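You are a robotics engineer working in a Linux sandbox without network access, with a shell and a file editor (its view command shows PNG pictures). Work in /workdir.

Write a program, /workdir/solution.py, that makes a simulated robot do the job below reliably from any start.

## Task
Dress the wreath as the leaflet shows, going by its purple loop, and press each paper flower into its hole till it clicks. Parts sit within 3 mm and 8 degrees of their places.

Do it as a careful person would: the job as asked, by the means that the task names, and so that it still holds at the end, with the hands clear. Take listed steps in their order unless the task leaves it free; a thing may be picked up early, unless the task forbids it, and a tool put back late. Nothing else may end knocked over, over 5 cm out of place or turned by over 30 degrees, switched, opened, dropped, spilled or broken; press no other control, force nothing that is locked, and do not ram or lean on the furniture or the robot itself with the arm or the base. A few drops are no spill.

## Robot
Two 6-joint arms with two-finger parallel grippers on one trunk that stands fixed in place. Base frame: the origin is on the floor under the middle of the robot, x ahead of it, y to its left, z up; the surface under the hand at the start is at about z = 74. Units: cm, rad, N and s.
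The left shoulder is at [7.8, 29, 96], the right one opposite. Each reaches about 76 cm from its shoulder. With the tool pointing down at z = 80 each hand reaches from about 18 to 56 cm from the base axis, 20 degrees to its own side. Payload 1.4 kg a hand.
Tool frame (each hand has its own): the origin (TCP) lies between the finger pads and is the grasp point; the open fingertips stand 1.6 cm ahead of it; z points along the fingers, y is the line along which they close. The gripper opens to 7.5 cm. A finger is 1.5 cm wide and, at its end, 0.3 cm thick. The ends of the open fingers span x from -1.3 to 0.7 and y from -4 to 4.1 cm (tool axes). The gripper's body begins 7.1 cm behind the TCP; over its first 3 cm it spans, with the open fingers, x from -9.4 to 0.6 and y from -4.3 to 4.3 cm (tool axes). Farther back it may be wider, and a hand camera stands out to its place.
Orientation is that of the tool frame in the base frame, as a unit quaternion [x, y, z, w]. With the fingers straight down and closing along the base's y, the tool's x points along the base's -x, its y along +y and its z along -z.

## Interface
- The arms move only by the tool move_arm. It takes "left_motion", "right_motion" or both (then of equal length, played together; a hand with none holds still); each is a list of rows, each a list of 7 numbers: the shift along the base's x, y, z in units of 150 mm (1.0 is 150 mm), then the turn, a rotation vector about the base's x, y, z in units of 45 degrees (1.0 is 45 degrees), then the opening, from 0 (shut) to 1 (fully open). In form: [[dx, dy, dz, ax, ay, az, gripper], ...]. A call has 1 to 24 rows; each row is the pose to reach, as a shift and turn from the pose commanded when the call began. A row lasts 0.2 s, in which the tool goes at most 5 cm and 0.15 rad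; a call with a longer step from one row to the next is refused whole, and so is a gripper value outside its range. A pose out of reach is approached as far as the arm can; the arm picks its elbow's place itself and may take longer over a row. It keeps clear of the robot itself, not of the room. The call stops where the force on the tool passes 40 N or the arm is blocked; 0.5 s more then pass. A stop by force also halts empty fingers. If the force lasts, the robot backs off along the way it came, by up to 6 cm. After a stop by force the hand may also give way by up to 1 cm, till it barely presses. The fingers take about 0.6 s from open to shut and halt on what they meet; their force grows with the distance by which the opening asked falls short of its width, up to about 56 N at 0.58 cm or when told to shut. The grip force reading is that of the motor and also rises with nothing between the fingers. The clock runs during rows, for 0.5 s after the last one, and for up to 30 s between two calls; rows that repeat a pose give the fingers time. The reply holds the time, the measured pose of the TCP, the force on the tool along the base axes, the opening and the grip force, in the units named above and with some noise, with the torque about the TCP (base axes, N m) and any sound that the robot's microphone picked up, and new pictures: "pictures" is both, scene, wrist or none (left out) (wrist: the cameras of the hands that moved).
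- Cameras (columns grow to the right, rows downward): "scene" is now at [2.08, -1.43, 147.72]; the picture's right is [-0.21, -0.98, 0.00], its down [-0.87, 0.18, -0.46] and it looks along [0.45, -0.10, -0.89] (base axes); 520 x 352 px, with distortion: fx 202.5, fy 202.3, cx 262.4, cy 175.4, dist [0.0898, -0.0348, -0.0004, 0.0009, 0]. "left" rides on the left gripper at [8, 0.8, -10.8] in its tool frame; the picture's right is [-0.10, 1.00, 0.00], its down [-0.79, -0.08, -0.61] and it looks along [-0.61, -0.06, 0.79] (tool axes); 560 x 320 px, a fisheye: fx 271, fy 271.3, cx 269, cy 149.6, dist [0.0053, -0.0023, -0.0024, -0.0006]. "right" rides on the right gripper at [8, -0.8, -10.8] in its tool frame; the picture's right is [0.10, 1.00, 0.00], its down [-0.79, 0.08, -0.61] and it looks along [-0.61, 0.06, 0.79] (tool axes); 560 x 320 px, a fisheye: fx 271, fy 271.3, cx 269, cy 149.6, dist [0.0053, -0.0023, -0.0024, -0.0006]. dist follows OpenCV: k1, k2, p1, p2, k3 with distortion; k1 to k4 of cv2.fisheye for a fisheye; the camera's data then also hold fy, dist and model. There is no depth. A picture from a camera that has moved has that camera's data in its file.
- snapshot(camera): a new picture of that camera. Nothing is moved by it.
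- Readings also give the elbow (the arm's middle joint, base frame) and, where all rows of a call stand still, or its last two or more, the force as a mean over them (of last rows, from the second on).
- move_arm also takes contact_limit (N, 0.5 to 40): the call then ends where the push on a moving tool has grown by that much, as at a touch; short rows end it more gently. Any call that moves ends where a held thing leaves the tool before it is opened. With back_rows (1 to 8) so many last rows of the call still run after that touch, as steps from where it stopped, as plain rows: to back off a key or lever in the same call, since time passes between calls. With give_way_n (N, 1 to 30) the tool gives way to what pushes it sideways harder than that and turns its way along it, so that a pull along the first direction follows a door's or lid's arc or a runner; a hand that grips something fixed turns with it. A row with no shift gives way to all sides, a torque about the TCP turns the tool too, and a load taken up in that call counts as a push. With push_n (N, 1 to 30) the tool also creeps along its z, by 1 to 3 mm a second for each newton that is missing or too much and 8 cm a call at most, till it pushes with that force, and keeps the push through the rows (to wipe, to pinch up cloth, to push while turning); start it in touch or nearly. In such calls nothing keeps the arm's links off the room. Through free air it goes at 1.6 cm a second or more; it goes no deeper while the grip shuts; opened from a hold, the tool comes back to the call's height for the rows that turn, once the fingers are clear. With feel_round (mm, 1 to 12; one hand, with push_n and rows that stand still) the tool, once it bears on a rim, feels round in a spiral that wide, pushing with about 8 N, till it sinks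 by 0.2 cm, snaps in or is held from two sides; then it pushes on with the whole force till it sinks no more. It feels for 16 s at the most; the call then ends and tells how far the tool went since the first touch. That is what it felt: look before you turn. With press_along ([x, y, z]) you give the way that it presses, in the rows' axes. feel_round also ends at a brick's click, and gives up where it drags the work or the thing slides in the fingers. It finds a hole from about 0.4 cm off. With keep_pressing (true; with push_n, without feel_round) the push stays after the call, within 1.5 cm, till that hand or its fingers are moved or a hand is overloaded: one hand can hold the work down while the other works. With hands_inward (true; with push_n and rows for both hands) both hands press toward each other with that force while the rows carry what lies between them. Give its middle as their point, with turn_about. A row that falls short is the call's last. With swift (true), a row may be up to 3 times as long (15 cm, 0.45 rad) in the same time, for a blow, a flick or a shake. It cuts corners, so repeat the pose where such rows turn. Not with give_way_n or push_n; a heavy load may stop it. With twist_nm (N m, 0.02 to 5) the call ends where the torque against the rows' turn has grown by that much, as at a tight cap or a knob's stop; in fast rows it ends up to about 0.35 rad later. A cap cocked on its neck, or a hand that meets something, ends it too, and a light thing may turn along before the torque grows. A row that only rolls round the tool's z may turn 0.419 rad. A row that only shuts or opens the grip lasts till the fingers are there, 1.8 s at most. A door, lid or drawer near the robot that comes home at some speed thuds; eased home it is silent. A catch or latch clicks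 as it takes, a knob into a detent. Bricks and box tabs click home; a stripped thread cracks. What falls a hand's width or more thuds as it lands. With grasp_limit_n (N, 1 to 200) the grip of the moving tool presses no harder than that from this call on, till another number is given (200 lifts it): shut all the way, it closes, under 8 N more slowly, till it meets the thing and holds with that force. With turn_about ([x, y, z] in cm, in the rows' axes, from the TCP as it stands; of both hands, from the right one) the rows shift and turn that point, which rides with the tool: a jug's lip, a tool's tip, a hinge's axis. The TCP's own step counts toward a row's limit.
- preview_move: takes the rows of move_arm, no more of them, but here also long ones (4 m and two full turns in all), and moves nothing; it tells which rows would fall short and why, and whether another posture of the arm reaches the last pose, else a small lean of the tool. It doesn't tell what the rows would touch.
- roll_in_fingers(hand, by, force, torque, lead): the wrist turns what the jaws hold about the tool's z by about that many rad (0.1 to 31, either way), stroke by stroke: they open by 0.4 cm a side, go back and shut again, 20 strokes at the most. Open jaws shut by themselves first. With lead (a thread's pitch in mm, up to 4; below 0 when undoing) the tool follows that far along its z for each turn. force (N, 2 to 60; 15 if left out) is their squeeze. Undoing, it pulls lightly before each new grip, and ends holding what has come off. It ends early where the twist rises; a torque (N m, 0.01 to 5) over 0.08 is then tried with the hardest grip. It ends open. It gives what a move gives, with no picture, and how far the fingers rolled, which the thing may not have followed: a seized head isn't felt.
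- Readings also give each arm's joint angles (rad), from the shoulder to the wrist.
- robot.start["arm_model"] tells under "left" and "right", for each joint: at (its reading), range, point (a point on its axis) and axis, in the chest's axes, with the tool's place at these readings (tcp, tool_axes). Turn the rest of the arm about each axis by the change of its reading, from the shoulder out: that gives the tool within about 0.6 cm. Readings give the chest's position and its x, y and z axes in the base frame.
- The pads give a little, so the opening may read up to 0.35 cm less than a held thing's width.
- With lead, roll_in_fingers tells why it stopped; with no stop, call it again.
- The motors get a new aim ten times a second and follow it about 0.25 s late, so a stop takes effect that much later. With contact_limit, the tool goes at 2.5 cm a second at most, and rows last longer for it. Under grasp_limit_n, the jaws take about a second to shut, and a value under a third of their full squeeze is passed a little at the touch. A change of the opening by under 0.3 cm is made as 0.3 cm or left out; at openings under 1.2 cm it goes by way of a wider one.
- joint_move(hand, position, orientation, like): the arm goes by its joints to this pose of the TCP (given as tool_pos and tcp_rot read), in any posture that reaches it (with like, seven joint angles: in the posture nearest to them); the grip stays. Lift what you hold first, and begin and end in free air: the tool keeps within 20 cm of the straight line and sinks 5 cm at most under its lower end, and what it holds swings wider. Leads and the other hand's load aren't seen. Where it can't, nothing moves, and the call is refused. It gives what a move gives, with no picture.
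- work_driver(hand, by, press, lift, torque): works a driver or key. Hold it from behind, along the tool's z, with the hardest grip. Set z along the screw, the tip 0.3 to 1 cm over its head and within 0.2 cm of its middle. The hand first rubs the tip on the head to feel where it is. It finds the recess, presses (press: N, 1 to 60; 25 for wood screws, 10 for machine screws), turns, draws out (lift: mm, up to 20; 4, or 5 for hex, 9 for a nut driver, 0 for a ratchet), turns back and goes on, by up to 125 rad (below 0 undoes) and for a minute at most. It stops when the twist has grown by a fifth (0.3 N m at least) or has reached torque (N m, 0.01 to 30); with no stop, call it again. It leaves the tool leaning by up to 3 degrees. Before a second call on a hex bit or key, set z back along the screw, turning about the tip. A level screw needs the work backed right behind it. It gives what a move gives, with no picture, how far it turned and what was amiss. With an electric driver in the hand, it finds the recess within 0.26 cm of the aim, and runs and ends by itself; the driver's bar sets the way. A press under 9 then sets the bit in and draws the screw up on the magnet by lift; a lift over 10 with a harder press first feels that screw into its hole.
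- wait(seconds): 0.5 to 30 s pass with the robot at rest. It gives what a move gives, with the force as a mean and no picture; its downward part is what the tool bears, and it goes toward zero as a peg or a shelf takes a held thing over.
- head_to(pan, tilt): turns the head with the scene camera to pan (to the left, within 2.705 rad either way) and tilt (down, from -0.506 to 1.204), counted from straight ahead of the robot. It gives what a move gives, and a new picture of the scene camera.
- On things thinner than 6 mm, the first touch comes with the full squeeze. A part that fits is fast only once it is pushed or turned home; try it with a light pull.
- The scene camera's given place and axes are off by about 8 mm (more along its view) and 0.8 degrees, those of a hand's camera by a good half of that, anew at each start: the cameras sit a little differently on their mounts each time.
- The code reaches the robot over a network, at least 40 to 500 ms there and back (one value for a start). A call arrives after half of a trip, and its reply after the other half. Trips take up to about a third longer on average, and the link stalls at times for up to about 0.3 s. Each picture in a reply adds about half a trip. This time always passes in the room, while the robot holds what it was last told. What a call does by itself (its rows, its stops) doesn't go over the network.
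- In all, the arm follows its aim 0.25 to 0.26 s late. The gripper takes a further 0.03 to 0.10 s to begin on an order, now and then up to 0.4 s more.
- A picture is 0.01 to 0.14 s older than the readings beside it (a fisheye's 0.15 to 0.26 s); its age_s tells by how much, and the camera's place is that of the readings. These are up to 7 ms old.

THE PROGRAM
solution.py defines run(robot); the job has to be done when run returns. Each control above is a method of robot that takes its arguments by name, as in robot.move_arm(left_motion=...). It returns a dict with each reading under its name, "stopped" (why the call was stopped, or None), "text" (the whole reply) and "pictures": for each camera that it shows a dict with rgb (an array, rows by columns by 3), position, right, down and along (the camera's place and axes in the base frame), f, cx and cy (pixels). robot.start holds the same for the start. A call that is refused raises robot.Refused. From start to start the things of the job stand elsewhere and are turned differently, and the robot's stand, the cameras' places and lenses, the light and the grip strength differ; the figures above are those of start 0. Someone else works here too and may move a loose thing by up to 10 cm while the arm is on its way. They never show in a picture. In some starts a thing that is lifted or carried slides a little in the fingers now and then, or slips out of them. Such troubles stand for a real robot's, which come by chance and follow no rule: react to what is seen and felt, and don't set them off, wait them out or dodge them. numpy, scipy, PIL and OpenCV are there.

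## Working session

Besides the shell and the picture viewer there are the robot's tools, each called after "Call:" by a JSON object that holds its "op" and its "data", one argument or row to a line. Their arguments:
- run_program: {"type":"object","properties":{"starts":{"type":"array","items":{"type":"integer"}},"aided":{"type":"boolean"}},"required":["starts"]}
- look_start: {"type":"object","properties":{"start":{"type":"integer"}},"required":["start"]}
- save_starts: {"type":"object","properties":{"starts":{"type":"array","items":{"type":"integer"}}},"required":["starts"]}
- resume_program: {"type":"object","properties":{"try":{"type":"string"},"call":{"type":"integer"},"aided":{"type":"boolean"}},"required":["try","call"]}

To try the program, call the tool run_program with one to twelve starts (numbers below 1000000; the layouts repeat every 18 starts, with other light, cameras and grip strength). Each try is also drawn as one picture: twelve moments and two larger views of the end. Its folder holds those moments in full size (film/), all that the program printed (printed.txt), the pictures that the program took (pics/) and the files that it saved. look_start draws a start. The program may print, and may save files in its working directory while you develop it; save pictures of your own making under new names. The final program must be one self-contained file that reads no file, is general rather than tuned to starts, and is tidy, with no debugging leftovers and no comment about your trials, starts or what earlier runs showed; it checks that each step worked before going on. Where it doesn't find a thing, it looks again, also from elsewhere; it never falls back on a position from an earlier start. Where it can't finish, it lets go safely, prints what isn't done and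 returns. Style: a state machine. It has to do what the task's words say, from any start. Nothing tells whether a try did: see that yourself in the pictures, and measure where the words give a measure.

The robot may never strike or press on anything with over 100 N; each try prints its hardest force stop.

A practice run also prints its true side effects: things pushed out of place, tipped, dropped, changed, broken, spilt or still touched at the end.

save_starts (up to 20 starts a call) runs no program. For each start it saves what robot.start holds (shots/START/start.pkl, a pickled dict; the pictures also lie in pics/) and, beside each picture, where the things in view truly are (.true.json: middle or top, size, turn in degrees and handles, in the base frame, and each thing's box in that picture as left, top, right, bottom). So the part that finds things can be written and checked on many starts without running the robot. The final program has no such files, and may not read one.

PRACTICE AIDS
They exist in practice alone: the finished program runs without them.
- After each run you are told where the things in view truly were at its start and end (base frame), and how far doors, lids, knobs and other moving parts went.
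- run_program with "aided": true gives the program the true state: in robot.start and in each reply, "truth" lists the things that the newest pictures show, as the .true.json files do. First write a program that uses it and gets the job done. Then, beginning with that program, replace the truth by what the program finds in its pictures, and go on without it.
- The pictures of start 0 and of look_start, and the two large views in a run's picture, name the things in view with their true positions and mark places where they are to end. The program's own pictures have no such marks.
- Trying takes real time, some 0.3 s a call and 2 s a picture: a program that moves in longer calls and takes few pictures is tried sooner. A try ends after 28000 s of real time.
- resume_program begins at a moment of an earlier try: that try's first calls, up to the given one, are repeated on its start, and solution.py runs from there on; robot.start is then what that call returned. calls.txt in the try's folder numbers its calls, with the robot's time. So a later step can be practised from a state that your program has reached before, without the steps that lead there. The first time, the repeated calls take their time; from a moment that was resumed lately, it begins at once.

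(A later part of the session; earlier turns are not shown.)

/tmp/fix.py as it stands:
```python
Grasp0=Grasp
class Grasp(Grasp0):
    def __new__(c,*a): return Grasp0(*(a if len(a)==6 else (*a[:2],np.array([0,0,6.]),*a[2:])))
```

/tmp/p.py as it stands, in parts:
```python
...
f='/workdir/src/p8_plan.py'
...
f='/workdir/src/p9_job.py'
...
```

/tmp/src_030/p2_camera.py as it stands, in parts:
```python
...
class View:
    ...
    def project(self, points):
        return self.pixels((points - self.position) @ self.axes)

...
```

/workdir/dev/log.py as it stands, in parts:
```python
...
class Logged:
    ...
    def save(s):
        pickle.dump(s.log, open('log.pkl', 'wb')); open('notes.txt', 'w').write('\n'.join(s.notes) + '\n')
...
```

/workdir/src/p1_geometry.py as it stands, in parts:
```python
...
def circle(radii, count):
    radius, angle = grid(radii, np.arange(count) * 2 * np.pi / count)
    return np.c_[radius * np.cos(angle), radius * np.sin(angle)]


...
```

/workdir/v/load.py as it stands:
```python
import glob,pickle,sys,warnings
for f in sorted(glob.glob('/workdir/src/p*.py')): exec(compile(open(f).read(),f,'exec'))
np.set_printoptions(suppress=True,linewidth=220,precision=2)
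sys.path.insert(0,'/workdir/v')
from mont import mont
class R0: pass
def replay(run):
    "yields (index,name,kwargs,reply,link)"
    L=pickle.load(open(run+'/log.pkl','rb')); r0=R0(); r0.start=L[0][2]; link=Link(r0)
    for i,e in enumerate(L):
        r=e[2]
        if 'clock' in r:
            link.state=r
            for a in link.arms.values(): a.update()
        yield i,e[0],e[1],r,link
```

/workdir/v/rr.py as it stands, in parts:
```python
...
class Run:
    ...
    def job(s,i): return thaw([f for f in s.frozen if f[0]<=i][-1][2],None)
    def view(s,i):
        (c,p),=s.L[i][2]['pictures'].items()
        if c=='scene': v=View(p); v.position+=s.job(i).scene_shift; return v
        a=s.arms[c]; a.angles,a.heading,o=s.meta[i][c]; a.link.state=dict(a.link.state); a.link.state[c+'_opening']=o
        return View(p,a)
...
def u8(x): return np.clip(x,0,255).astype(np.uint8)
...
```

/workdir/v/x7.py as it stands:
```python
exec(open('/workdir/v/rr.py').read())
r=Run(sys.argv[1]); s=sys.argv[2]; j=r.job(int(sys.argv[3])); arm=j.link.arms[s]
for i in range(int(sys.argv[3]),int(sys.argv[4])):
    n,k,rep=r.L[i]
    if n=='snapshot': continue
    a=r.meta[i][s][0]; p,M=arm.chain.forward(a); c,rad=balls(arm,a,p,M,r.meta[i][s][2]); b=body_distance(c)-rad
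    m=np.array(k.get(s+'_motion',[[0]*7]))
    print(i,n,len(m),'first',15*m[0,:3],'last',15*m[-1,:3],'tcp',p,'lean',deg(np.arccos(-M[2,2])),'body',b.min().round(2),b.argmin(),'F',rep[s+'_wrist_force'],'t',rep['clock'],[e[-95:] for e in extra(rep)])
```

Call:
{"op": "run_program", "data": {
  "starts": [157,175,16933,247,265,283,301,319],
  "aided": true
}}

```text
start 157: the program ran to its end; ended at 371 s after 154 calls; force stops 0; side effects: none; picture: runs/032_start157/film.png
truly, at the start (base frame, cm): leafy wreath ring middle [39.7, 7.2, 75.2], turned -90.0 degrees; peony head middle [44.6, 45.0, 76.5], turned 179.0 degrees; rose head middle [43.5, -34.8, 75.2], turned -105.0 degrees; chrysanthemum head middle [20.1, -18.1, 76.2], turned 67.0 degrees; hydrangea head middle [44.8, 34.8, 77.4], turned -99.0 degrees; rose head middle [17.9, -9.5, 75.2], turned -91.0 degrees; rose head middle [53.2, 35.6, 75.2], turned -166.0 degrees; peony head middle [30.4, -33.0, 76.5], turned 76.0 degrees; chrysanthemum head middle [24.8, 18.9, 76.1], turned 121.0 degrees; rose head middle [35.1, 45.7, 75.2], turned 159.0 degrees; hydrangea head middle [48.1, -25.7, 77.4], turned -90.0 degrees; rose head middle [32.0, -14.7, 76.2], turned 132.0 degrees; chrysanthemum head middle [37.5, 35.9, 77.0], turned -99.0 degrees; peony head middle [55.0, -15.8, 76.5], turned 40.0 degrees; rose head middle [22.0, 44.7, 75.2], turned -75.0 degrees; chrysanthemum head middle [62.6, 42.0, 76.2], turned 126.0 degrees
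truly, at the end (base frame, cm): leafy wreath ring middle [39.7, 7.2, 75.2], turned -90.0 degrees; peony head middle [44.6, 45.0, 76.5], turned 179.0 degrees; rose head middle [43.5, -34.8, 75.2], turned -105.0 degrees; chrysanthemum head middle [20.1, -18.1, 76.2], turned 67.0 degrees; hydrangea head middle [44.8, 34.8, 77.4], turned -99.0 degrees; rose head middle [42.1, 29.3, 77.4], turned 77.0 degrees; rose head middle [53.2, 35.6, 75.2], turned -166.0 degrees; peony head middle [30.4, -33.0, 76.5], turned 76.0 degrees; chrysanthemum head middle [24.8, 18.9, 76.1], turned 121.0 degrees; rose head middle [35.1, 45.7, 75.2], turned 159.0 degrees; hydrangea head middle [48.1, -25.7, 77.4], turned -90.0 degrees; rose head middle [32.0, -14.7, 76.2], turned 132.0 degrees; chrysanthemum head middle [37.5, 35.9, 77.0], turned -99.0 degrees; peony head middle [55.0, -15.8, 76.5], turned 40.0 degrees; rose head middle [22.0, 44.7, 75.2], turned -75.0 degrees; chrysanthemum head middle [62.6, 42.0, 76.2], turned 126.0 degrees
Not done: holes [1, 2, 3, 4, 5, 6, 7, 8, 9, 10, 11, 12, 13, 14, 15], counted clockwise from the loop.

start 175: the program ran to its end; ended at 282 s after 134 calls; force stops 0; side effects: none; picture: runs/032_start175/film.png
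truly, at the start (base frame, cm): leafy wreath ring middle [39.7, 7.2, 75.2], turned -90.0 degrees; peony head middle [44.6, 45.0, 76.5], turned 179.0 degrees; rose head middle [43.5, -34.8, 75.2], turned -105.0 degrees; chrysanthemum head middle [20.1, -18.1, 76.2], turned 67.0 degrees; hydrangea head middle [44.8, 34.8, 77.4], turned -99.0 degrees; rose head middle [17.9, -9.5, 75.2], turned -91.0 degrees; rose head middle [53.2, 35.6, 75.2], turned -166.0 degrees; peony head middle [30.4, -33.0, 76.5], turned 76.0 degrees; chrysanthemum head middle [24.8, 18.9, 76.1], turned 121.0 degrees; rose head middle [35.1, 45.7, 75.2], turned 159.0 degrees; hydrangea head middle [48.1, -25.7, 77.4], turned -90.0 degrees; rose head middle [32.0, -14.7, 76.2], turned 132.0 degrees; chrysanthemum head middle [37.5, 35.9, 77.0], turned -99.0 degrees; peony head middle [55.0, -15.8, 76.5], turned 40.0 degrees; rose head middle [22.0, 44.7, 75.2], turned -75.0 degrees; chrysanthemum head middle [62.6, 42.0, 76.2], turned 126.0 degrees
truly, at the end (base frame, cm): leafy wreath ring middle [39.7, 7.2, 75.2], turned -90.0 degrees; peony head middle [44.6, 45.0, 76.5], turned 179.0 degrees; rose head middle [43.5, -34.8, 75.2], turned -105.0 degrees; chrysanthemum head middle [20.1, -18.1, 76.2], turned 67.0 degrees; hydrangea head middle [44.8, 34.8, 77.4], turned -99.0 degrees; rose head middle [41.6, 29.7, 77.4], turned 55.0 degrees; rose head middle [53.2, 35.6, 75.2], turned -166.0 degrees; peony head middle [30.4, -33.0, 76.5], turned 76.0 degrees; chrysanthemum head middle [24.8, 18.9, 76.1], turned 121.0 degrees; rose head middle [35.1, 45.7, 75.2], turned 159.0 degrees; hydrangea head middle [48.1, -25.7, 77.4], turned -90.0 degrees; rose head middle [32.0, -14.7, 76.2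], turned 132.0 degrees; chrysanthemum head middle [37.5, 35.9, 77.0], turned -99.0 degrees; peony head middle [55.0, -15.8, 76.5], turned 40.0 degrees; rose head middle [22.0, 44.7, 75.2], turned -75.0 degrees; chrysanthemum head middle [62.6, 42.0, 76.2], turned 126.0 degrees
Not done: holes [1, 2, 3, 4, 5, 6, 7, 8, 9, 10, 11, 12, 13, 14, 15], counted clockwise from the loop.

start 16933: the program ran to its end; ended at 283 s after 129 calls; force stops 0; side effects: none; picture: runs/032_start16933/film.png
truly, at the start (base frame, cm): leafy wreath ring middle [39.7, 7.2, 75.2], turned -90.0 degrees; peony head middle [44.6, 45.0, 76.5], turned 179.0 degrees; rose head middle [43.5, -34.8, 75.2], turned -105.0 degrees; chrysanthemum head middle [20.1, -18.1, 76.2], turned 67.0 degrees; hydrangea head middle [44.8, 34.8, 77.4], turned -99.0 degrees; rose head middle [17.9, -9.5, 75.2], turned -91.0 degrees; rose head middle [53.2, 35.6, 75.2], turned -166.0 degrees; peony head middle [30.4, -33.0, 76.5], turned 76.0 degrees; chrysanthemum head middle [24.8, 18.9, 76.1], turned 121.0 degrees; rose head middle [35.1, 45.7, 75.2], turned 159.0 degrees; hydrangea head middle [48.1, -25.7, 77.4], turned -90.0 degrees; rose head middle [32.0, -14.7, 76.2], turned 132.0 degrees; chrysanthemum head middle [37.5, 35.9, 77.0], turned -99.0 degrees; peony head middle [55.0, -15.8, 76.5], turned 40.0 degrees; rose head middle [22.0, 44.7, 75.2], turned -75.0 degrees; chrysanthemum head middle [62.6, 42.0, 76.2], turned 126.0 degrees
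truly, at the end (base frame, cm): leafy wreath ring middle [39.7, 7.2, 75.2], turned -90.0 degrees; peony head middle [44.6, 45.0, 76.5], turned 179.0 degrees; rose head middle [43.5, -34.8, 75.2], turned -105.0 degrees; chrysanthemum head middle [20.1, -18.1, 76.2], turned 67.0 degrees; hydrangea head middle [44.8, 34.8, 77.4], turned -99.0 degrees; rose head middle [40.7, 30.4, 77.4], turned 178.0 degrees; rose head middle [53.2, 35.6, 75.2], turned -166.0 degrees; peony head middle [30.4, -33.0, 76.5], turned 76.0 degrees; chrysanthemum head middle [24.8, 18.9, 76.1], turned 121.0 degrees; rose head middle [35.1, 45.7, 75.2], turned 159.0 degrees; hydrangea head middle [48.1, -25.7, 77.4], turned -90.0 degrees; rose head middle [32.0, -14.7, 76.2], turned 132.0 degrees; chrysanthemum head middle [37.5, 35.9, 77.0], turned -99.0 degrees; peony head middle [55.0, -15.8, 76.5], turned 40.0 degrees; rose head middle [22.0, 44.7, 75.2], turned -75.0 degrees; chrysanthemum head middle [62.6, 42.0, 76.2], turned 126.0 degrees
Not done: holes [1, 2, 3, 4, 5, 6, 7, 8, 9, 10, 11, 12, 13, 14, 15], counted clockwise from the loop.

start 247: the program ran to its end; ended at 331 s after 136 calls; force stops 0; side effects: none; picture: runs/032_start247/film.png
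truly, at the start (base frame, cm): leafy wreath ring middle [39.7, 7.2, 75.2], turned -90.0 degrees; peony head middle [44.6, 45.0, 76.5], turned 179.0 degrees; rose head middle [43.5, -34.8, 75.2], turned -105.0 degrees; chrysanthemum head middle [20.1, -18.1, 76.2], turned 67.0 degrees; hydrangea head middle [44.8, 34.8, 77.4], turned -99.0 degrees; rose head middle [17.9, -9.5, 75.2], turned -91.0 degrees; rose head middle [53.2, 35.6, 75.2], turned -166.0 degrees; peony head middle [30.4, -33.0, 76.5], turned 76.0 degrees; chrysanthemum head middle [24.8, 18.9, 76.1], turned 121.0 degrees; rose head middle [35.1, 45.7, 75.2], turned 159.0 degrees; hydrangea head middle [48.1, -25.7, 77.4], turned -90.0 degrees; rose head middle [32.0, -14.7, 76.2], turned 132.0 degrees; chrysanthemum head middle [37.5, 35.9, 77.0], turned -99.0 degrees; peony head middle [55.0, -15.8, 76.5], turned 40.0 degrees; rose head middle [22.0, 44.7, 75.2], turned -75.0 degrees; chrysanthemum head middle [62.6, 42.0, 76.2], turned 126.0 degrees
truly, at the end (base frame, cm): leafy wreath ring middle [39.7, 7.2, 75.2], turned -90.0 degrees; peony head middle [44.6, 45.0, 76.5], turned 179.0 degrees; rose head middle [43.5, -34.8, 75.2], turned -105.0 degrees; chrysanthemum head middle [20.1, -18.1, 76.2], turned 67.0 degrees; hydrangea head middle [44.8, 34.8, 77.4], turned -99.0 degrees; rose head middle [42.5, 29.5, 77.4], turned 95.0 degrees; rose head middle [53.2, 35.6, 75.2], turned -166.0 degrees; peony head middle [30.4, -33.0, 76.5], turned 76.0 degrees; chrysanthemum head middle [24.8, 18.9, 76.1], turned 121.0 degrees; rose head middle [35.1, 45.7, 75.2], turned 159.0 degrees; hydrangea head middle [48.1, -25.7, 77.4], turned -90.0 degrees; rose head middle [32.0, -14.7, 76.2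], turned 132.0 degrees; chrysanthemum head middle [37.5, 35.9, 77.0], turned -99.0 degrees; peony head middle [55.0, -15.8, 76.5], turned 40.0 degrees; rose head middle [22.0, 44.7, 75.2], turned -75.0 degrees; chrysanthemum head middle [62.6, 42.0, 76.2], turned 126.0 degrees
Not done: holes [1, 2, 3, 4, 5, 6, 7, 8, 9, 10, 11, 12, 13, 14, 15], counted clockwise from the loop.

start 265: the program ran to its end; ended at 287 s after 134 calls; force stops 0; side effects: none; picture: runs/032_start265/film.png
truly, at the start (base frame, cm): leafy wreath ring middle [39.7, 7.2, 75.2], turned -90.0 degrees; peony head middle [44.6, 45.0, 76.5], turned 179.0 degrees; rose head middle [43.5, -34.8, 75.2], turned -105.0 degrees; chrysanthemum head middle [20.1, -18.1, 76.2], turned 67.0 degrees; hydrangea head middle [44.8, 34.8, 77.4], turned -99.0 degrees; rose head middle [17.9, -9.5, 75.2], turned -91.0 degrees; rose head middle [53.2, 35.6, 75.2], turned -166.0 degrees; peony head middle [30.4, -33.0, 76.5], turned 76.0 degrees; chrysanthemum head middle [24.8, 18.9, 76.1], turned 121.0 degrees; rose head middle [35.1, 45.7, 75.2], turned 159.0 degrees; hydrangea head middle [48.1, -25.7, 77.4], turned -90.0 degrees; rose head middle [32.0, -14.7, 76.2], turned 132.0 degrees; chrysanthemum head middle [37.5, 35.9, 77.0], turned -99.0 degrees; peony head middle [55.0, -15.8, 76.5], turned 40.0 degrees; rose head middle [22.0, 44.7, 75.2], turned -75.0 degrees; chrysanthemum head middle [62.6, 42.0, 76.2], turned 126.0 degrees
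truly, at the end (base frame, cm): leafy wreath ring middle [39.7, 7.2, 75.2], turned -90.0 degrees; peony head middle [44.6, 45.0, 76.5], turned 179.0 degrees; rose head middle [43.5, -34.8, 75.2], turned -105.0 degrees; chrysanthemum head middle [20.1, -18.1, 76.2], turned 67.0 degrees; hydrangea head middle [44.8, 34.8, 77.4], turned -99.0 degrees; rose head middle [39.7, 29.8, 77.4], turned 157.0 degrees; rose head middle [53.2, 35.6, 75.2], turned -166.0 degrees; peony head middle [30.4, -33.0, 76.5], turned 76.0 degrees; chrysanthemum head middle [24.8, 18.9, 76.1], turned 121.0 degrees; rose head middle [35.1, 45.7, 75.2], turned 159.0 degrees; hydrangea head middle [48.1, -25.7, 77.4], turned -90.0 degrees; rose head middle [32.0, -14.7, 76.2], turned 132.0 degrees; chrysanthemum head middle [37.5, 35.9, 77.0], turned -99.0 degrees; peony head middle [55.0, -15.8, 76.5], turned 40.0 degrees; rose head middle [22.0, 44.7, 75.2], turned -75.0 degrees; chrysanthemum head middle [62.6, 42.0, 76.2], turned 126.0 degrees
Not done: holes [1, 2, 3, 4, 5, 6, 7, 8, 9, 10, 11, 12, 13, 14, 15], counted clockwise from the loop.

start 283: the program ran to its end; ended at 189 s after 90 calls; force stops 0; side effects: wreath red0 on the floor; picture: runs/032_start283/film.png
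truly, at the start (base frame, cm): leafy wreath ring middle [39.7, 7.2, 75.2], turned -90.0 degrees; peony head middle [44.6, 45.0, 76.5], turned 179.0 degrees; rose head middle [43.5, -34.8, 75.2], turned -105.0 degrees; chrysanthemum head middle [20.1, -18.1, 76.2], turned 67.0 degrees; hydrangea head middle [44.8, 34.8, 77.4], turned -99.0 degrees; rose head middle [17.9, -9.5, 75.2], turned -91.0 degrees; rose head middle [53.2, 35.6, 75.2], turned -166.0 degrees; peony head middle [30.4, -33.0, 76.5], turned 76.0 degrees; chrysanthemum head middle [24.8, 18.9, 76.1], turned 121.0 degrees; rose head middle [35.1, 45.7, 75.2], turned 159.0 degrees; hydrangea head middle [48.1, -25.7, 77.4], turned -90.0 degrees; rose head middle [32.0, -14.7, 76.2], turned 132.0 degrees; chrysanthemum head middle [37.5, 35.9, 77.0], turned -99.0 degrees; peony head middle [55.0, -15.8, 76.5], turned 40.0 degrees; rose head middle [22.0, 44.7, 75.2], turned -75.0 degrees; chrysanthemum head middle [62.6, 42.0, 76.2], turned 126.0 degrees
truly, at the end (base frame, cm): leafy wreath ring middle [39.7, 7.2, 75.2], turned -90.0 degrees; peony head middle [44.6, 45.0, 76.5], turned 179.0 degrees; rose head middle [43.5, -34.8, 75.2], turned -105.0 degrees; chrysanthemum head middle [20.1, -18.1, 76.2], turned 67.0 degrees; hydrangea head middle [44.8, 34.8, 77.4], turned -99.0 degrees; rose head middle [53.2, 35.6, 75.2], turned -166.0 degrees; peony head middle [30.4, -33.0, 76.5], turned 76.0 degrees; chrysanthemum head middle [24.8, 18.9, 76.1], turned 121.0 degrees; rose head middle [35.1, 45.7, 75.2], turned 159.0 degrees; hydrangea head middle [48.1, -25.7, 77.4], turned -90.0 degrees; rose head middle [32.0, -14.7, 76.2], turned 132.0 degrees; chrysanthemum head middle [37.5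, 35.9, 77.0], turned -99.0 degrees; peony head middle [55.0, -15.8, 76.5], turned 40.0 degrees; rose head middle [22.0, 44.7, 75.2], turned -75.0 degrees; chrysanthemum head middle [62.6, 42.0, 76.2], turned 126.0 degrees; flower block middle [33.2, 32.8, 75.1], turned -99.0 degrees
Not done: holes [1, 2, 3, 4, 5, 6, 7, 8, 9, 10, 11, 12, 13, 14, 15], counted clockwise from the loop.

start 301: the program ran to its end; ended at 318 s after 135 calls; force stops 0; side effects: none; picture: runs/032_start301/film.png
truly, at the start (base frame, cm): leafy wreath ring middle [39.7, 7.2, 75.2], turned -90.0 degrees; peony head middle [44.6, 45.0, 76.5], turned 179.0 degrees; rose head middle [43.5, -34.8, 75.2], turned -105.0 degrees; chrysanthemum head middle [20.1, -18.1, 76.2], turned 67.0 degrees; hydrangea head middle [44.8, 34.8, 77.4], turned -99.0 degrees; rose head middle [17.9, -9.5, 75.2], turned -91.0 degrees; rose head middle [53.2, 35.6, 75.2], turned -166.0 degrees; peony head middle [30.4, -33.0, 76.5], turned 76.0 degrees; chrysanthemum head middle [24.8, 18.9, 76.1], turned 121.0 degrees; rose head middle [35.1, 45.7, 75.2], turned 159.0 degrees; hydrangea head middle [48.1, -25.7, 77.4], turned -90.0 degrees; rose head middle [32.0, -14.7, 76.2], turned 132.0 degrees; chrysanthemum head middle [37.5, 35.9, 77.0], turned -99.0 degrees; peony head middle [55.0, -15.8, 76.5], turned 40.0 degrees; rose head middle [22.0, 44.7, 75.2], turned -75.0 degrees; chrysanthemum head middle [62.6, 42.0, 76.2], turned 126.0 degrees
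truly, at the end (base frame, cm): leafy wreath ring middle [39.7, 7.2, 75.2], turned -90.0 degrees; peony head middle [44.6, 45.0, 76.5], turned 179.0 degrees; rose head middle [43.5, -34.8, 75.2], turned -105.0 degrees; chrysanthemum head middle [20.1, -18.1, 76.2], turned 67.0 degrees; hydrangea head middle [44.8, 34.8, 77.4], turned -99.0 degrees; rose head middle [40.8, 30.2, 77.4], turned 147.0 degrees; rose head middle [53.2, 35.6, 75.2], turned -166.0 degrees; peony head middle [30.4, -33.0, 76.5], turned 76.0 degrees; chrysanthemum head middle [24.8, 18.9, 76.1], turned 121.0 degrees; rose head middle [35.1, 45.7, 75.2], turned 159.0 degrees; hydrangea head middle [48.1, -25.7, 77.4], turned -90.0 degrees; rose head middle [32.0, -14.7, 76.2], turned 132.0 degrees; chrysanthemum head middle [37.5, 35.9, 77.0], turned -99.0 degrees; peony head middle [55.0, -15.8, 76.5], turned 40.0 degrees; rose head middle [22.0, 44.7, 75.2], turned -75.0 degrees; chrysanthemum head middle [62.6, 42.0, 76.2], turned 126.0 degrees
Not done: holes [1, 2, 3, 4, 5, 6, 7, 8, 9, 10, 11, 12, 13, 14, 15], counted clockwise from the loop.

start 319: the program ran to its end; ended at 286 s after 133 calls; force stops 0; side effects: none; picture: runs/032_start319/film.png
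truly, at the start (base frame, cm): leafy wreath ring middle [39.7, 7.2, 75.2], turned -90.0 degrees; peony head middle [44.6, 45.0, 76.5], turned 179.0 degrees; rose head middle [43.6, -34.8, 75.2], turned -105.0 degrees; chrysanthemum head middle [20.1, -18.1, 76.2], turned 67.0 degrees; hydrangea head middle [44.8, 34.8, 77.4], turned -99.0 degrees; rose head middle [17.9, -9.5, 75.2], turned -91.0 degrees; rose head middle [53.2, 35.7, 75.2], turned -166.0 degrees; peony head middle [30.4, -33.0, 76.5], turned 76.0 degrees; chrysanthemum head middle [24.8, 18.9, 76.1], turned 121.0 degrees; rose head middle [35.1, 45.7, 75.2], turned 159.0 degrees; hydrangea head middle [48.1, -25.7, 77.4], turned -90.0 degrees; rose head middle [32.0, -14.7, 76.2], turned 132.0 degrees; chrysanthemum head middle [37.5, 35.9, 77.0], turned -99.0 degrees; peony head middle [55.0, -15.8, 76.5], turned 40.0 degrees; rose head middle [22.0, 44.7, 75.2], turned -75.0 degrees; chrysanthemum head middle [62.6, 42.0, 76.2], turned 126.0 degrees
truly, at the end (base frame, cm): leafy wreath ring middle [39.7, 7.2, 75.2], turned -90.0 degrees; peony head middle [44.6, 45.0, 76.5], turned 179.0 degrees; rose head middle [43.6, -34.8, 75.2], turned -105.0 degrees; chrysanthemum head middle [20.1, -18.1, 76.2], turned 67.0 degrees; hydrangea head middle [44.8, 34.8, 77.4], turned -99.0 degrees; rose head middle [39.9, 29.8, 77.4], turned 148.0 degrees; rose head middle [53.2, 35.7, 75.2], turned -166.0 degrees; peony head middle [30.4, -33.0, 76.5], turned 76.0 degrees; chrysanthemum head middle [24.8, 18.9, 76.1], turned 121.0 degrees; rose head middle [35.1, 45.7, 75.2], turned 159.0 degrees; hydrangea head middle [48.1, -25.7, 77.4], turned -90.0 degrees; rose head middle [32.0, -14.7, 76.2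], turned 132.0 degrees; chrysanthemum head middle [37.5, 35.9, 77.0], turned -99.0 degrees; peony head middle [55.0, -15.8, 76.5], turned 40.0 degrees; rose head middle [22.0, 44.7, 75.2], turned -75.0 degrees; chrysanthemum head middle [62.6, 42.0, 76.2], turned 126.0 degrees
Not done: holes [1, 2, 3, 4, 5, 6, 7, 8, 9, 10, 11, 12, 13, 14, 15], counted clockwise from the loop.
```

```bash
cd /workdir; for s in 157 175 16933 247 265 283 301 319; do echo "== $s"; grep -E 'TAKE|DRAG|lastlook|descend|!!|locate True 2' runs/032_start$s/notes.txt | cut -c1-170 | head -12; done; cat runs/032_start283/notes.txt | tail -32 | cut -c1-200; python3 v/x7.py 032_start283 left 72 84 | cut -c1-200
```

```text
== 157
68:    locate True 2 red [17.5 -9.  76. ] t63 az84 tries 0.25 centre [ 17.4 -10.1  75.5] truth rose  [17.9, -9.5, 75.2] t63
68: TAKE clock 129.8 left red [17.5 -9.  76. ] t63 az84 tries 0.25 hole 14 cpu 22
74:    lastlook True kin [ 0.18 -0.14 -0.03] seen [-0.  0.  0.] waist [ 0.03 -0.08  0.57] clear 1.0 elbow 1.17
74: DRAG clock 149.8 left red [17.4 -8.8 76. ] t63 az85 tries 0.25 hole 14 cpu 27
76:    !! move_arm stopped in row 5 (left hand): the held thing left the tool; the commanded pose is now the measured one []
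89:    locate True 2 red [17.9 -8.2 76.1] t63 az73 tries 1.5 centre [17.5 -9.3 75.5] truth rose  [17.9, -8.7, 75.2] t64
89: TAKE clock 184.5 left red [17.9 -8.2 76.1] t63 az73 tries 1.5 hole 14 cpu 37
95:    lastlook True kin [ 0.16 -0.08  0.14] seen [-0. -0.  0.] waist [ 0.01 -0.13  0.63] clear 1.0 elbow 1.07
95: DRAG clock 204.1 left red [17.7 -8.  76. ] t63 az73 tries 1.5 hole 14 cpu 41
109:    locate True 2 red [20.3 -6.1 76. ] t63 az106 tries 2.75 centre [20.6 -7.2 75.5] truth rose  [20.9, -6.6, 75.2] t64
109: TAKE clock 242.0 left red [20.3 -6.1 76. ] t63 az106 tries 2.75 hole 14 cpu 50
115:    lastlook True kin [-0.11 -0.27  0.22] seen [-0.03  0.05 -0.03] waist [-0.29 -0.23  0.89] clear 1.0 elbow 1.02
== 175
68:    locate True 2 red [17.6 -8.9 75.9] t63 az84 tries 0.25 centre [ 17.5 -10.   75.3] truth rose  [17.9, -9.5, 75.2] t63
68: TAKE clock 116.9 left red [17.6 -8.9 75.9] t63 az84 tries 0.25 hole 14 cpu 20
71:    locate True 2 red [17.6 -8.9 75.9] t63 az85 tries 0.25 centre [ 17.5 -10.   75.3] truth rose  [17.9, -9.5, 75.2] t63
74:    locate True 2 red [17.6 -8.9 75.9] t63 az85 tries 0.25 centre [ 17.5 -10.   75.3] truth rose  [17.9, -9.5, 75.2] t63
74:    lastlook True kin [ 0.05 -0.04  0.07] seen [-0. -0.  0.] waist [-0.1  -0.05  0.69] clear 1.0 elbow 1.18
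74: DRAG clock 134.6 left red [17.6 -8.9 75.9] t63 az85 tries 0.25 hole 14 cpu 24
88:    locate True 2 red [20.3 -6.3 75.8] t63 az113 tries 1.5 centre [20.8 -7.3 75.3] truth rose  [21.1, -7.0, 75.2] t64
88: TAKE clock 167.4 left red [20.3 -6.3 75.8] t63 az113 tries 1.5 hole 14 cpu 34
94:    lastlook True kin [ 0.08 -0.2   0.06] seen [-0.01 -0.04  0.  ] waist [-0.08 -0.25  0.81] clear 1.0 elbow 0.96
113:    locate True 2 red [30.6 33.3 77.8] t63 az-62 tries 2.0 centre [30.1 34.3 77.3] truth rose  [30.2, 34.7, 77.4] t64
113: TAKE clock 228.7 left red [30.6 33.3 77.8] t63 az-62 tries 2.0 hole 14 cpu 54
119:    lastlook True kin [ 0.1   0.23 -0.11] seen [-0.05 -0.02 -0.08] waist [-0.11  0.23  0.43] clear 1.0 elbow 1.83
== 16933
69:    locate True 2 red [17.5 -9.  76. ] t63 az78 tries 0.25 centre [ 17.3 -10.1  75.4] truth rose  [17.9, -9.5, 75.2] t63
69: TAKE clock 128.3 left red [17.5 -9.  76. ] t63 az78 tries 0.25 hole 14 cpu 20
72:    locate True 2 red [17.5 -9.  75.9] t63 az78 tries 0.25 centre [ 17.3 -10.1  75.4] truth rose  [17.9, -9.5, 75.2] t63
75:    locate True 2 red [17.5 -9.  75.9] t63 az78 tries 0.25 centre [ 17.3 -10.1  75.4] truth rose  [17.9, -9.5, 75.2] t63
75:    lastlook True kin [ 0.16 -0.19  0.02] seen [-0. -0.  0.] waist [ 0.01 -0.3   0.62] clear 0.98 elbow 1.14
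75: DRAG clock 146.6 left red [17.5 -9.  75.9] t63 az78 tries 0.25 hole 14 cpu 24
77:    !! move_arm stopped in row 4 (left hand): the held thing left the tool; the commanded pose is now the measured one []
90:    locate True 2 red [18.1 -8.4 75.9] t63 az64 tries 1.5 centre [17.6 -9.4 75.3] truth rose  [18.0, -8.9, 75.2] t64
90: TAKE clock 179.8 left red [18.1 -8.4 75.9] t63 az64 tries 1.5 hole 14 cpu 34
95:    !! move_arm  ["left hand out of reach, approached as far as the arm can: row 8 (row 8: the arm would meet the robot's body; short by 0.3 cm and 0.0 rad)"]
97:    descend failed [2.5  0.45 2.05] [-1.0, 1.2, -0.1]
108:    locate True 2 red [18.  -8.5 76. ] t63 az63 tries 2.75 centre [17.5 -9.5 75.4] truth rose  [18.0, -8.9, 75.2] t64
== 247
69:    locate True 2 red [17.6 -9.  76.1] t63 az84 tries 0.25 centre [ 17.5 -10.1  75.5] truth rose  [17.9, -9.5, 75.2] t63
69: TAKE clock 141.4 left red [17.6 -9.  76.1] t63 az84 tries 0.25 hole 14 cpu 22
72:    locate True 2 red [17.6 -9.  76.1] t63 az85 tries 0.25 centre [ 17.5 -10.1  75.5] truth rose  [17.9, -9.5, 75.2] t63
75:    locate True 2 red [17.6 -9.  76.1] t63 az85 tries 0.25 centre [ 17.5 -10.1  75.5] truth rose  [17.9, -9.5, 75.2] t63
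75:    lastlook True kin [ 0.31 -0.09  0.05] seen [-0. -0.  0.] waist [0.16 0.11 0.61] clear 0.99 elbow 1.08
75: DRAG clock 161.0 left red [17.6 -9.  76.1] t63 az85 tries 0.25 hole 14 cpu 26
89:    locate True 2 red [20.3 -6.1 76. ] t63 az102 tries 1.5 centre [20.6 -7.2 75.4] truth rose  [21.0, -6.7, 75.2] t64
89: TAKE clock 200.5 left red [20.3 -6.1 76. ] t63 az102 tries 1.5 hole 14 cpu 36
95:    lastlook True kin [-0.13 -0.1   0.14] seen [ 0.    0.01 -0.03] waist [-0.28 -0.24  0.83] clear 1.0 elbow 1.1
114:    locate True 2 red [30.  29.8 78. ] t63 az-74 tries 2.0 centre [29.7 30.9 77.4] truth rose  [29.7, 31.2, 77.4] t64
114: TAKE clock 268.0 left red [30.  29.8 78. ] t63 az-74 tries 2.0 hole 14 cpu 55
120:    lastlook True kin [ 0.02  0.22 -0.07] seen [-0.   -0.05 -0.03] waist [-0.14  0.18  0.43] clear 1.0 elbow 1.83
== 265
68:    locate True 2 red [17.6 -9.  76.1] t63 az83 tries 0.25 centre [ 17.4 -10.1  75.5] truth rose  [17.9, -9.5, 75.2] t63
68: TAKE clock 117.6 left red [17.6 -9.  76.1] t63 az83 tries 0.25 hole 14 cpu 23
71:    locate True 2 red [17.6 -9.  76.1] t63 az83 tries 0.25 centre [ 17.4 -10.1  75.5] truth rose  [17.9, -9.5, 75.2] t63
74:    locate True 2 red [17.6 -9.  76.1] t63 az83 tries 0.25 centre [ 17.4 -10.1  75.5] truth rose  [17.9, -9.5, 75.2] t63
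74:    lastlook True kin [ 0.1  -0.05  0.01] seen [-0. -0.  0.] waist [-0.05  0.2   0.6 ] clear 1.0 elbow 1.06
74: DRAG clock 135.3 left red [17.6 -9.  76.1] t63 az83 tries 0.25 hole 14 cpu 27
88:    locate True 2 red [21.6 -6.5 76. ] t63 az103 tries 1.5 centre [21.8 -7.5 75.5] truth rose  [22.1, -7.0, 75.2] t64
88: TAKE clock 170.7 left red [21.6 -6.5 76. ] t63 az103 tries 1.5 hole 14 cpu 37
94:    lastlook True kin [-0.05 -0.15  0.02] seen [ 0.01 -0.04  0.02] waist [-0.2  -0.3   0.64] clear 1.0 elbow 1.05
113:    locate True 2 red [30.6 30.2 78. ] t63 az-74 tries 2.0 centre [30.3 31.2 77.5] truth rose  [30.4, 31.5, 77.4] t64
113: TAKE clock 233.1 left red [30.6 30.2 78. ] t63 az-74 tries 2.0 hole 14 cpu 58
119:    lastlook True kin [ 0.04  0.15 -0.04] seen [-0.02  0.04 -0.02] waist [-0.13  0.18  0.48] clear 1.0 elbow 1.82
== 283
69:    locate True 2 red [17.6 -8.9 76. ] t63 az84 tries 0.25 centre [ 17.5 -10.1  75.4] truth rose  [17.9, -9.5, 75.2] t63
69: TAKE clock 134.6 left red [17.6 -8.9 76. ] t63 az84 tries 0.25 hole 14 cpu 22
72:    locate True 2 red [17.6 -9.  76. ] t63 az84 tries 0.25 centre [ 17.5 -10.1  75.4] truth rose  [17.9, -9.5, 75.2] t63
75:    locate True 2 red [17.6 -9.  76. ] t63 az84 tries 0.25 centre [ 17.5 -10.1  75.4] truth rose  [17.9, -9.5, 75.2] t63
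75:    lastlook True kin [ 0.22 -0.02  0.02] seen [-0. -0.  0.] waist [ 0.07 -0.05  0.58] clear 1.0 elbow 1.17
75: DRAG clock 153.6 left red [17.6 -9.  76. ] t63 az84 tries 0.25 hole 14 cpu 26
77:    !! move_arm stopped in row 4 (left hand): the held thing left the tool; the commanded pose is now the measured one ['heard: thud']
== 301
69:    locate True 2 red [17.5 -8.8 76. ] t63 az84 tries 0.25 centre [17.4 -9.9 75.4] truth rose  [17.9, -9.5, 75.2] t63
69: TAKE clock 135.9 left red [17.5 -8.8 76. ] t63 az84 tries 0.25 hole 14 cpu 25
75:    lastlook True kin [ 0.24 -0.11  0.04] seen [-0. -0.  0.] waist [ 0.09 -0.07  0.6 ] clear 1.0 elbow 1.17
75: DRAG clock 155.1 left red [17.4 -8.8 75.8] t63 az86 tries 0.25 hole 14 cpu 29
89:    locate True 2 red [21.2 -6.8 75.9] t63 az106 tries 1.5 centre [21.5 -7.9 75.4] truth rose  [21.9, -7.4, 75.2] t64
89: TAKE clock 193.2 left red [21.2 -6.8 75.9] t63 az106 tries 1.5 hole 14 cpu 39
95:    lastlook True kin [ 0.02 -0.1  -0.  ] seen [-0.02 -0.   -0.01] waist [-0.15 -0.22  0.69] clear 1.0 elbow 1.04
113:    locate True 2 red [32.  30.9 77.9] t63 az121 tries 2.0 centre [32.5 30.  77.3] truth rose  [32.9, 30.3, 77.4] t64
113: TAKE clock 256.3 left red [32.  30.9 77.9] t63 az121 tries 2.0 hole 14 cpu 59
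119:    lastlook True kin [ 0.07 -0.24 -0.06] seen [ 0.02 -0.03  0.01] waist [-0.06 -0.33  0.53] clear 1.0 elbow 2.39
== 319
67:    locate True 2 red [17.5 -9.  76. ] t63 az82 tries 0.25 centre [ 17.4 -10.1  75.4] truth rose  [17.9, -9.5, 75.2] t63
67: TAKE clock 119.8 left red [17.5 -9.  76. ] t63 az82 tries 0.25 hole 14 cpu 23
70:    locate True 2 red [17.5 -9.  76. ] t63 az84 tries 0.25 centre [ 17.4 -10.1  75.4] truth rose  [17.9, -9.5, 75.2] t63
73:    locate True 2 red [17.5 -9.  76. ] t63 az84 tries 0.25 centre [ 17.4 -10.1  75.4] truth rose  [17.9, -9.5, 75.2] t63
73:    lastlook True kin [ 0.21 -0.19 -0.17] seen [-0. -0.  0.] waist [ 0.06 -0.09  0.47] clear 1.0 elbow 1.09
73: DRAG clock 137.4 left red [17.5 -9.  76. ] t63 az84 tries 0.25 hole 14 cpu 27
87:    locate True 2 red [21.6 -5.2 76. ] t63 az100 tries 1.5 centre [21.7 -6.3 75.4] truth rose  [22.1, -5.8, 75.2] t64
87: TAKE clock 170.0 left red [21.6 -5.2 76. ] t63 az100 tries 1.5 hole 14 cpu 36
93:    lastlook True kin [-0.1  -0.19 -0.02] seen [ 0.   -0.01  0.01] waist [-0.25 -0.21  0.59] clear 1.0 elbow 1.12
112:    locate True 2 red [30.6 30.4 78. ] t63 az-69 tries 2.0 centre [30.2 31.4 77.4] truth rose  [30.2, 31.6, 77.4] t64
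112: TAKE clock 232.4 left red [30.6 30.4 78. ] t63 az-69 tries 2.0 hole 14 cpu 57
118:    lastlook True kin [-0.08  0.12 -0.07] seen [ 0.04 -0.05  0.01] waist [-0.19  0.09  0.48] clear 1.0 elbow 1.8
0: PREPARE clock 0.0 left  hole None cpu 0
34:    calib left 7 [38.54  6.84 -0.  ] 0.99 [0.01 0.03 0.71 1.02 0.93 0.23] [ 0.26 -0.4   0.24] [ 0.75 -0.01  0.06]
59:    calib right 7 [38.86  7.49 -0.01] 0.84 [0.04 0.27 0.14 1.71 3.85 0.59] [ 0.49  0.07 -0.24] [ 0.36  1.14 -0.01]
61:    pattern True ring [38.75  7.23 -0.01] shift [-2.06  1.41  0.  ] order [11, 10, 9, 8, 5, 4, 3, 0, 7, 6, 1, 2, 14, 13, 12]
61: SURVEY clock 109.0 left  hole None cpu 13
62:    seated 0 missing 0 ring [38.75  7.2  -0.01] boards [ 33.57  33.25  -0.15  37.25 -22.25  -0.  ]
62: INSPECT clock 109.0 left red [17.5 -8.5 76.8] ? tries 0 hole 14 cpu 14
69:    fit t 59 [17.66 -8.84 76.09] slip [-0.01  0.01 -0.  ] like 1.01
69:    locate True 2 red [17.6 -8.9 76. ] t63 az84 tries 0.25 centre [ 17.5 -10.1  75.4] truth rose  [17.9, -9.5, 75.2] t63
69: PLAN clock 134.6 left red [17.6 -8.9 76. ] t63 az84 tries 0.25 hole 14 cpu 17
69:    grasp left cost 15.0 head/lean/side [0, -20, -3] [ 7.5  -0.19  0.64  0.02] slant -9 skew 59 gap 0.37 42
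69:    grasp right cost 16.26 head/lean/side [-4, -21, 2] [ 7.2  -0.09  0.85  0.15] slant -15 skew 65 gap 0.19 42
69: TAKE clock 134.6 left red [17.6 -8.9 76. ] t63 az84 tries 0.25 hole 14 cpu 22
72:    fit t 60 [17.65 -8.85 76.07] slip [-0.02  0.    0.  ] like 1.01
72:    locate True 2 red [17.6 -9.  76. ] t63 az84 tries 0.25 centre [ 17.5 -10.1  75.4] truth rose  [17.9, -9.5, 75.2] t63
72:    grasp left cost 14.84 head/lean/side [-1, -21, -3] [ 7.32 -0.03  0.56 -0.09] slant -11 skew 60 gap 0.23 42
75:    fit t 60 [17.65 -8.85 76.07] slip [-0.02  0.    0.  ] like 1.01
75:    locate True 2 red [17.6 -9.  76. ] t63 az84 tries 0.25 centre [ 17.5 -10.1  75.4] truth rose  [17.9, -9.5, 75.2] t63
75:    lastlook True kin [ 0.22 -0.02  0.02] seen [-0. -0.  0.] waist [ 0.07 -0.05  0.58] clear 1.0 elbow 1.17
75: DRAG clock 153.6 left red [17.6 -9.  76. ] t63 az84 tries 0.25 hole 14 cpu 26
77:    !! move_arm stopped in row 4 (left hand): the held thing left the tool; the commanded pose is now the measured one ['heard: thud']
80: SURVEY clock 166.0 left red [17.9 -8.6 76. ] ? tries 1.25 hole 14 cpu 27
83:    seated 0 missing 0 ring [38.74  7.23 -0.01] boards [ 33.55  33.24  -0.15  37.25 -22.25   0.  ]
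83:    ghost red [17.9 -8.6 76. ] ? tries 1.25
83: INSPECT clock 172.5 left red [17.9 -8.6 76. ] ? tries 1.25 hole 14 cpu 28
87:    locate False 1 red [17.9 -8.6 76. ] ? tries 1.5 centre [17.9 -8.6 76. ] truth chrys [20.1, -18.1, 76.2] t0
87: SURVEY clock 181.3 left red [17.9 -8.6 76. ] ? tries 1.5 hole 14 cpu 28
90:    seated 0 missing 0 ring [38.74  7.24 -0.01] boards [ 33.56  33.24  -0.15  37.25 -22.24  -0.  ]
90: END seated 0 clock 188.4
73 move_arm 2 first [-0.13 -0.05 -0.38] last [-1.07 -0.13 -0.58] tcp [19.24 -9.32 82.37] lean 20 body 1.74 18 F [-5.6, 8.8, -0.1] t 150.5 []
74 move_arm 12 first [-0.05  0.08 -0.74] last [-1.92  0.14 -6.56] tcp [17.59 -9.46 76.43] lean 19 body 1.17 47 F [0.5, 0.5, 3.3] t 153.6 []
76 move_arm 1 first [0. 0. 0.] last [0. 0. 0.] tcp [17.46 -9.39 76.27] lean 20 body 1.04 47 F [1.8, -0.2, 3.5] t 157.8 []
77 move_arm 20 first [ 0.85 -0.88  2.03] last [5.59 1.55 2.27] tcp [18.01 -8.99 76.34] lean 20 body 1.2 49 F [-0.4, 0.4, -0.6] t 161.2 ['heard: thud']
78 joint_move 1 first [0 0 0] last [0 0 0] tcp [18.01 -8.98 76.34] lean 20 body 1.2 49 F [-0.5, -0.5, 0.6] t 162.1 []
79 move_arm 3 first [0. 0. 0.] last [0. 0. 0.] tcp [17.93 -9.   76.34] lean 20 body 1.2 49 F [0.7, 0.6, 0.2] t 163.7 []
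80 move_arm 8 first [ 0.43 -0.89  1.65] last [ 0.23 -0.55  8.64] tcp [18.05 -9.04 83.5 ] lean 20 body 0.58 0 F [0.0, -0.2, -3.5] t 166.0 []
81 move_arm 24 first [ 0.04  1.03 -0.62] last [-4.77 63.37 17.16] tcp [ 14.1   54.38 102.18] lean 14 body 10.99 48 F [2.3, 4.5, 2.6] t 171.6 []
82 joint_move 1 first [0 0 0] last [0 0 0] tcp [ 14.11  54.34 102.08] lean 14 body 10.95 48 F [0.8, -0.3, -0.4] t 172.5 []
```

```bash
cd /workdir; cat > v/x14.py <<'E'
exec(open('/workdir/v/rr.py').read())
ims=[]
for run,calls in (('032_start283',(72,75)),('032_start157',(71,74)),('032_start265',(71,74))):
    r=Run(run)
    for i in calls:
        v=r.view(i); im=u8(r.L[i][2]['pictures']['left']['rgb']).copy(); f=r.job(i).flower
        c=v.project(f.waist); im=cv2.resize(im,None,fx=4,fy=4,interpolation=cv2.INTER_CUBIC)
        for q in v.project(np.array([f.waist,f.tip])): cv2.circle(im,tuple((4*q+1.5).astype(int)),4,(0,255,255),-1)
        x,y=(4*c).astype(int); x0=max(0,x-330); y0=min(max(0,y-200),1280-400); ims.append(im[y0:y0+400,x0:x0+660])
from PIL import Image
Image.fromarray(np.vstack([np.hstack(ims[i:i+2]) for i in (0,2,4)])).save('/workdir/v/a.png')
E
python3 v/x14.py
```

```text
(no output)
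```

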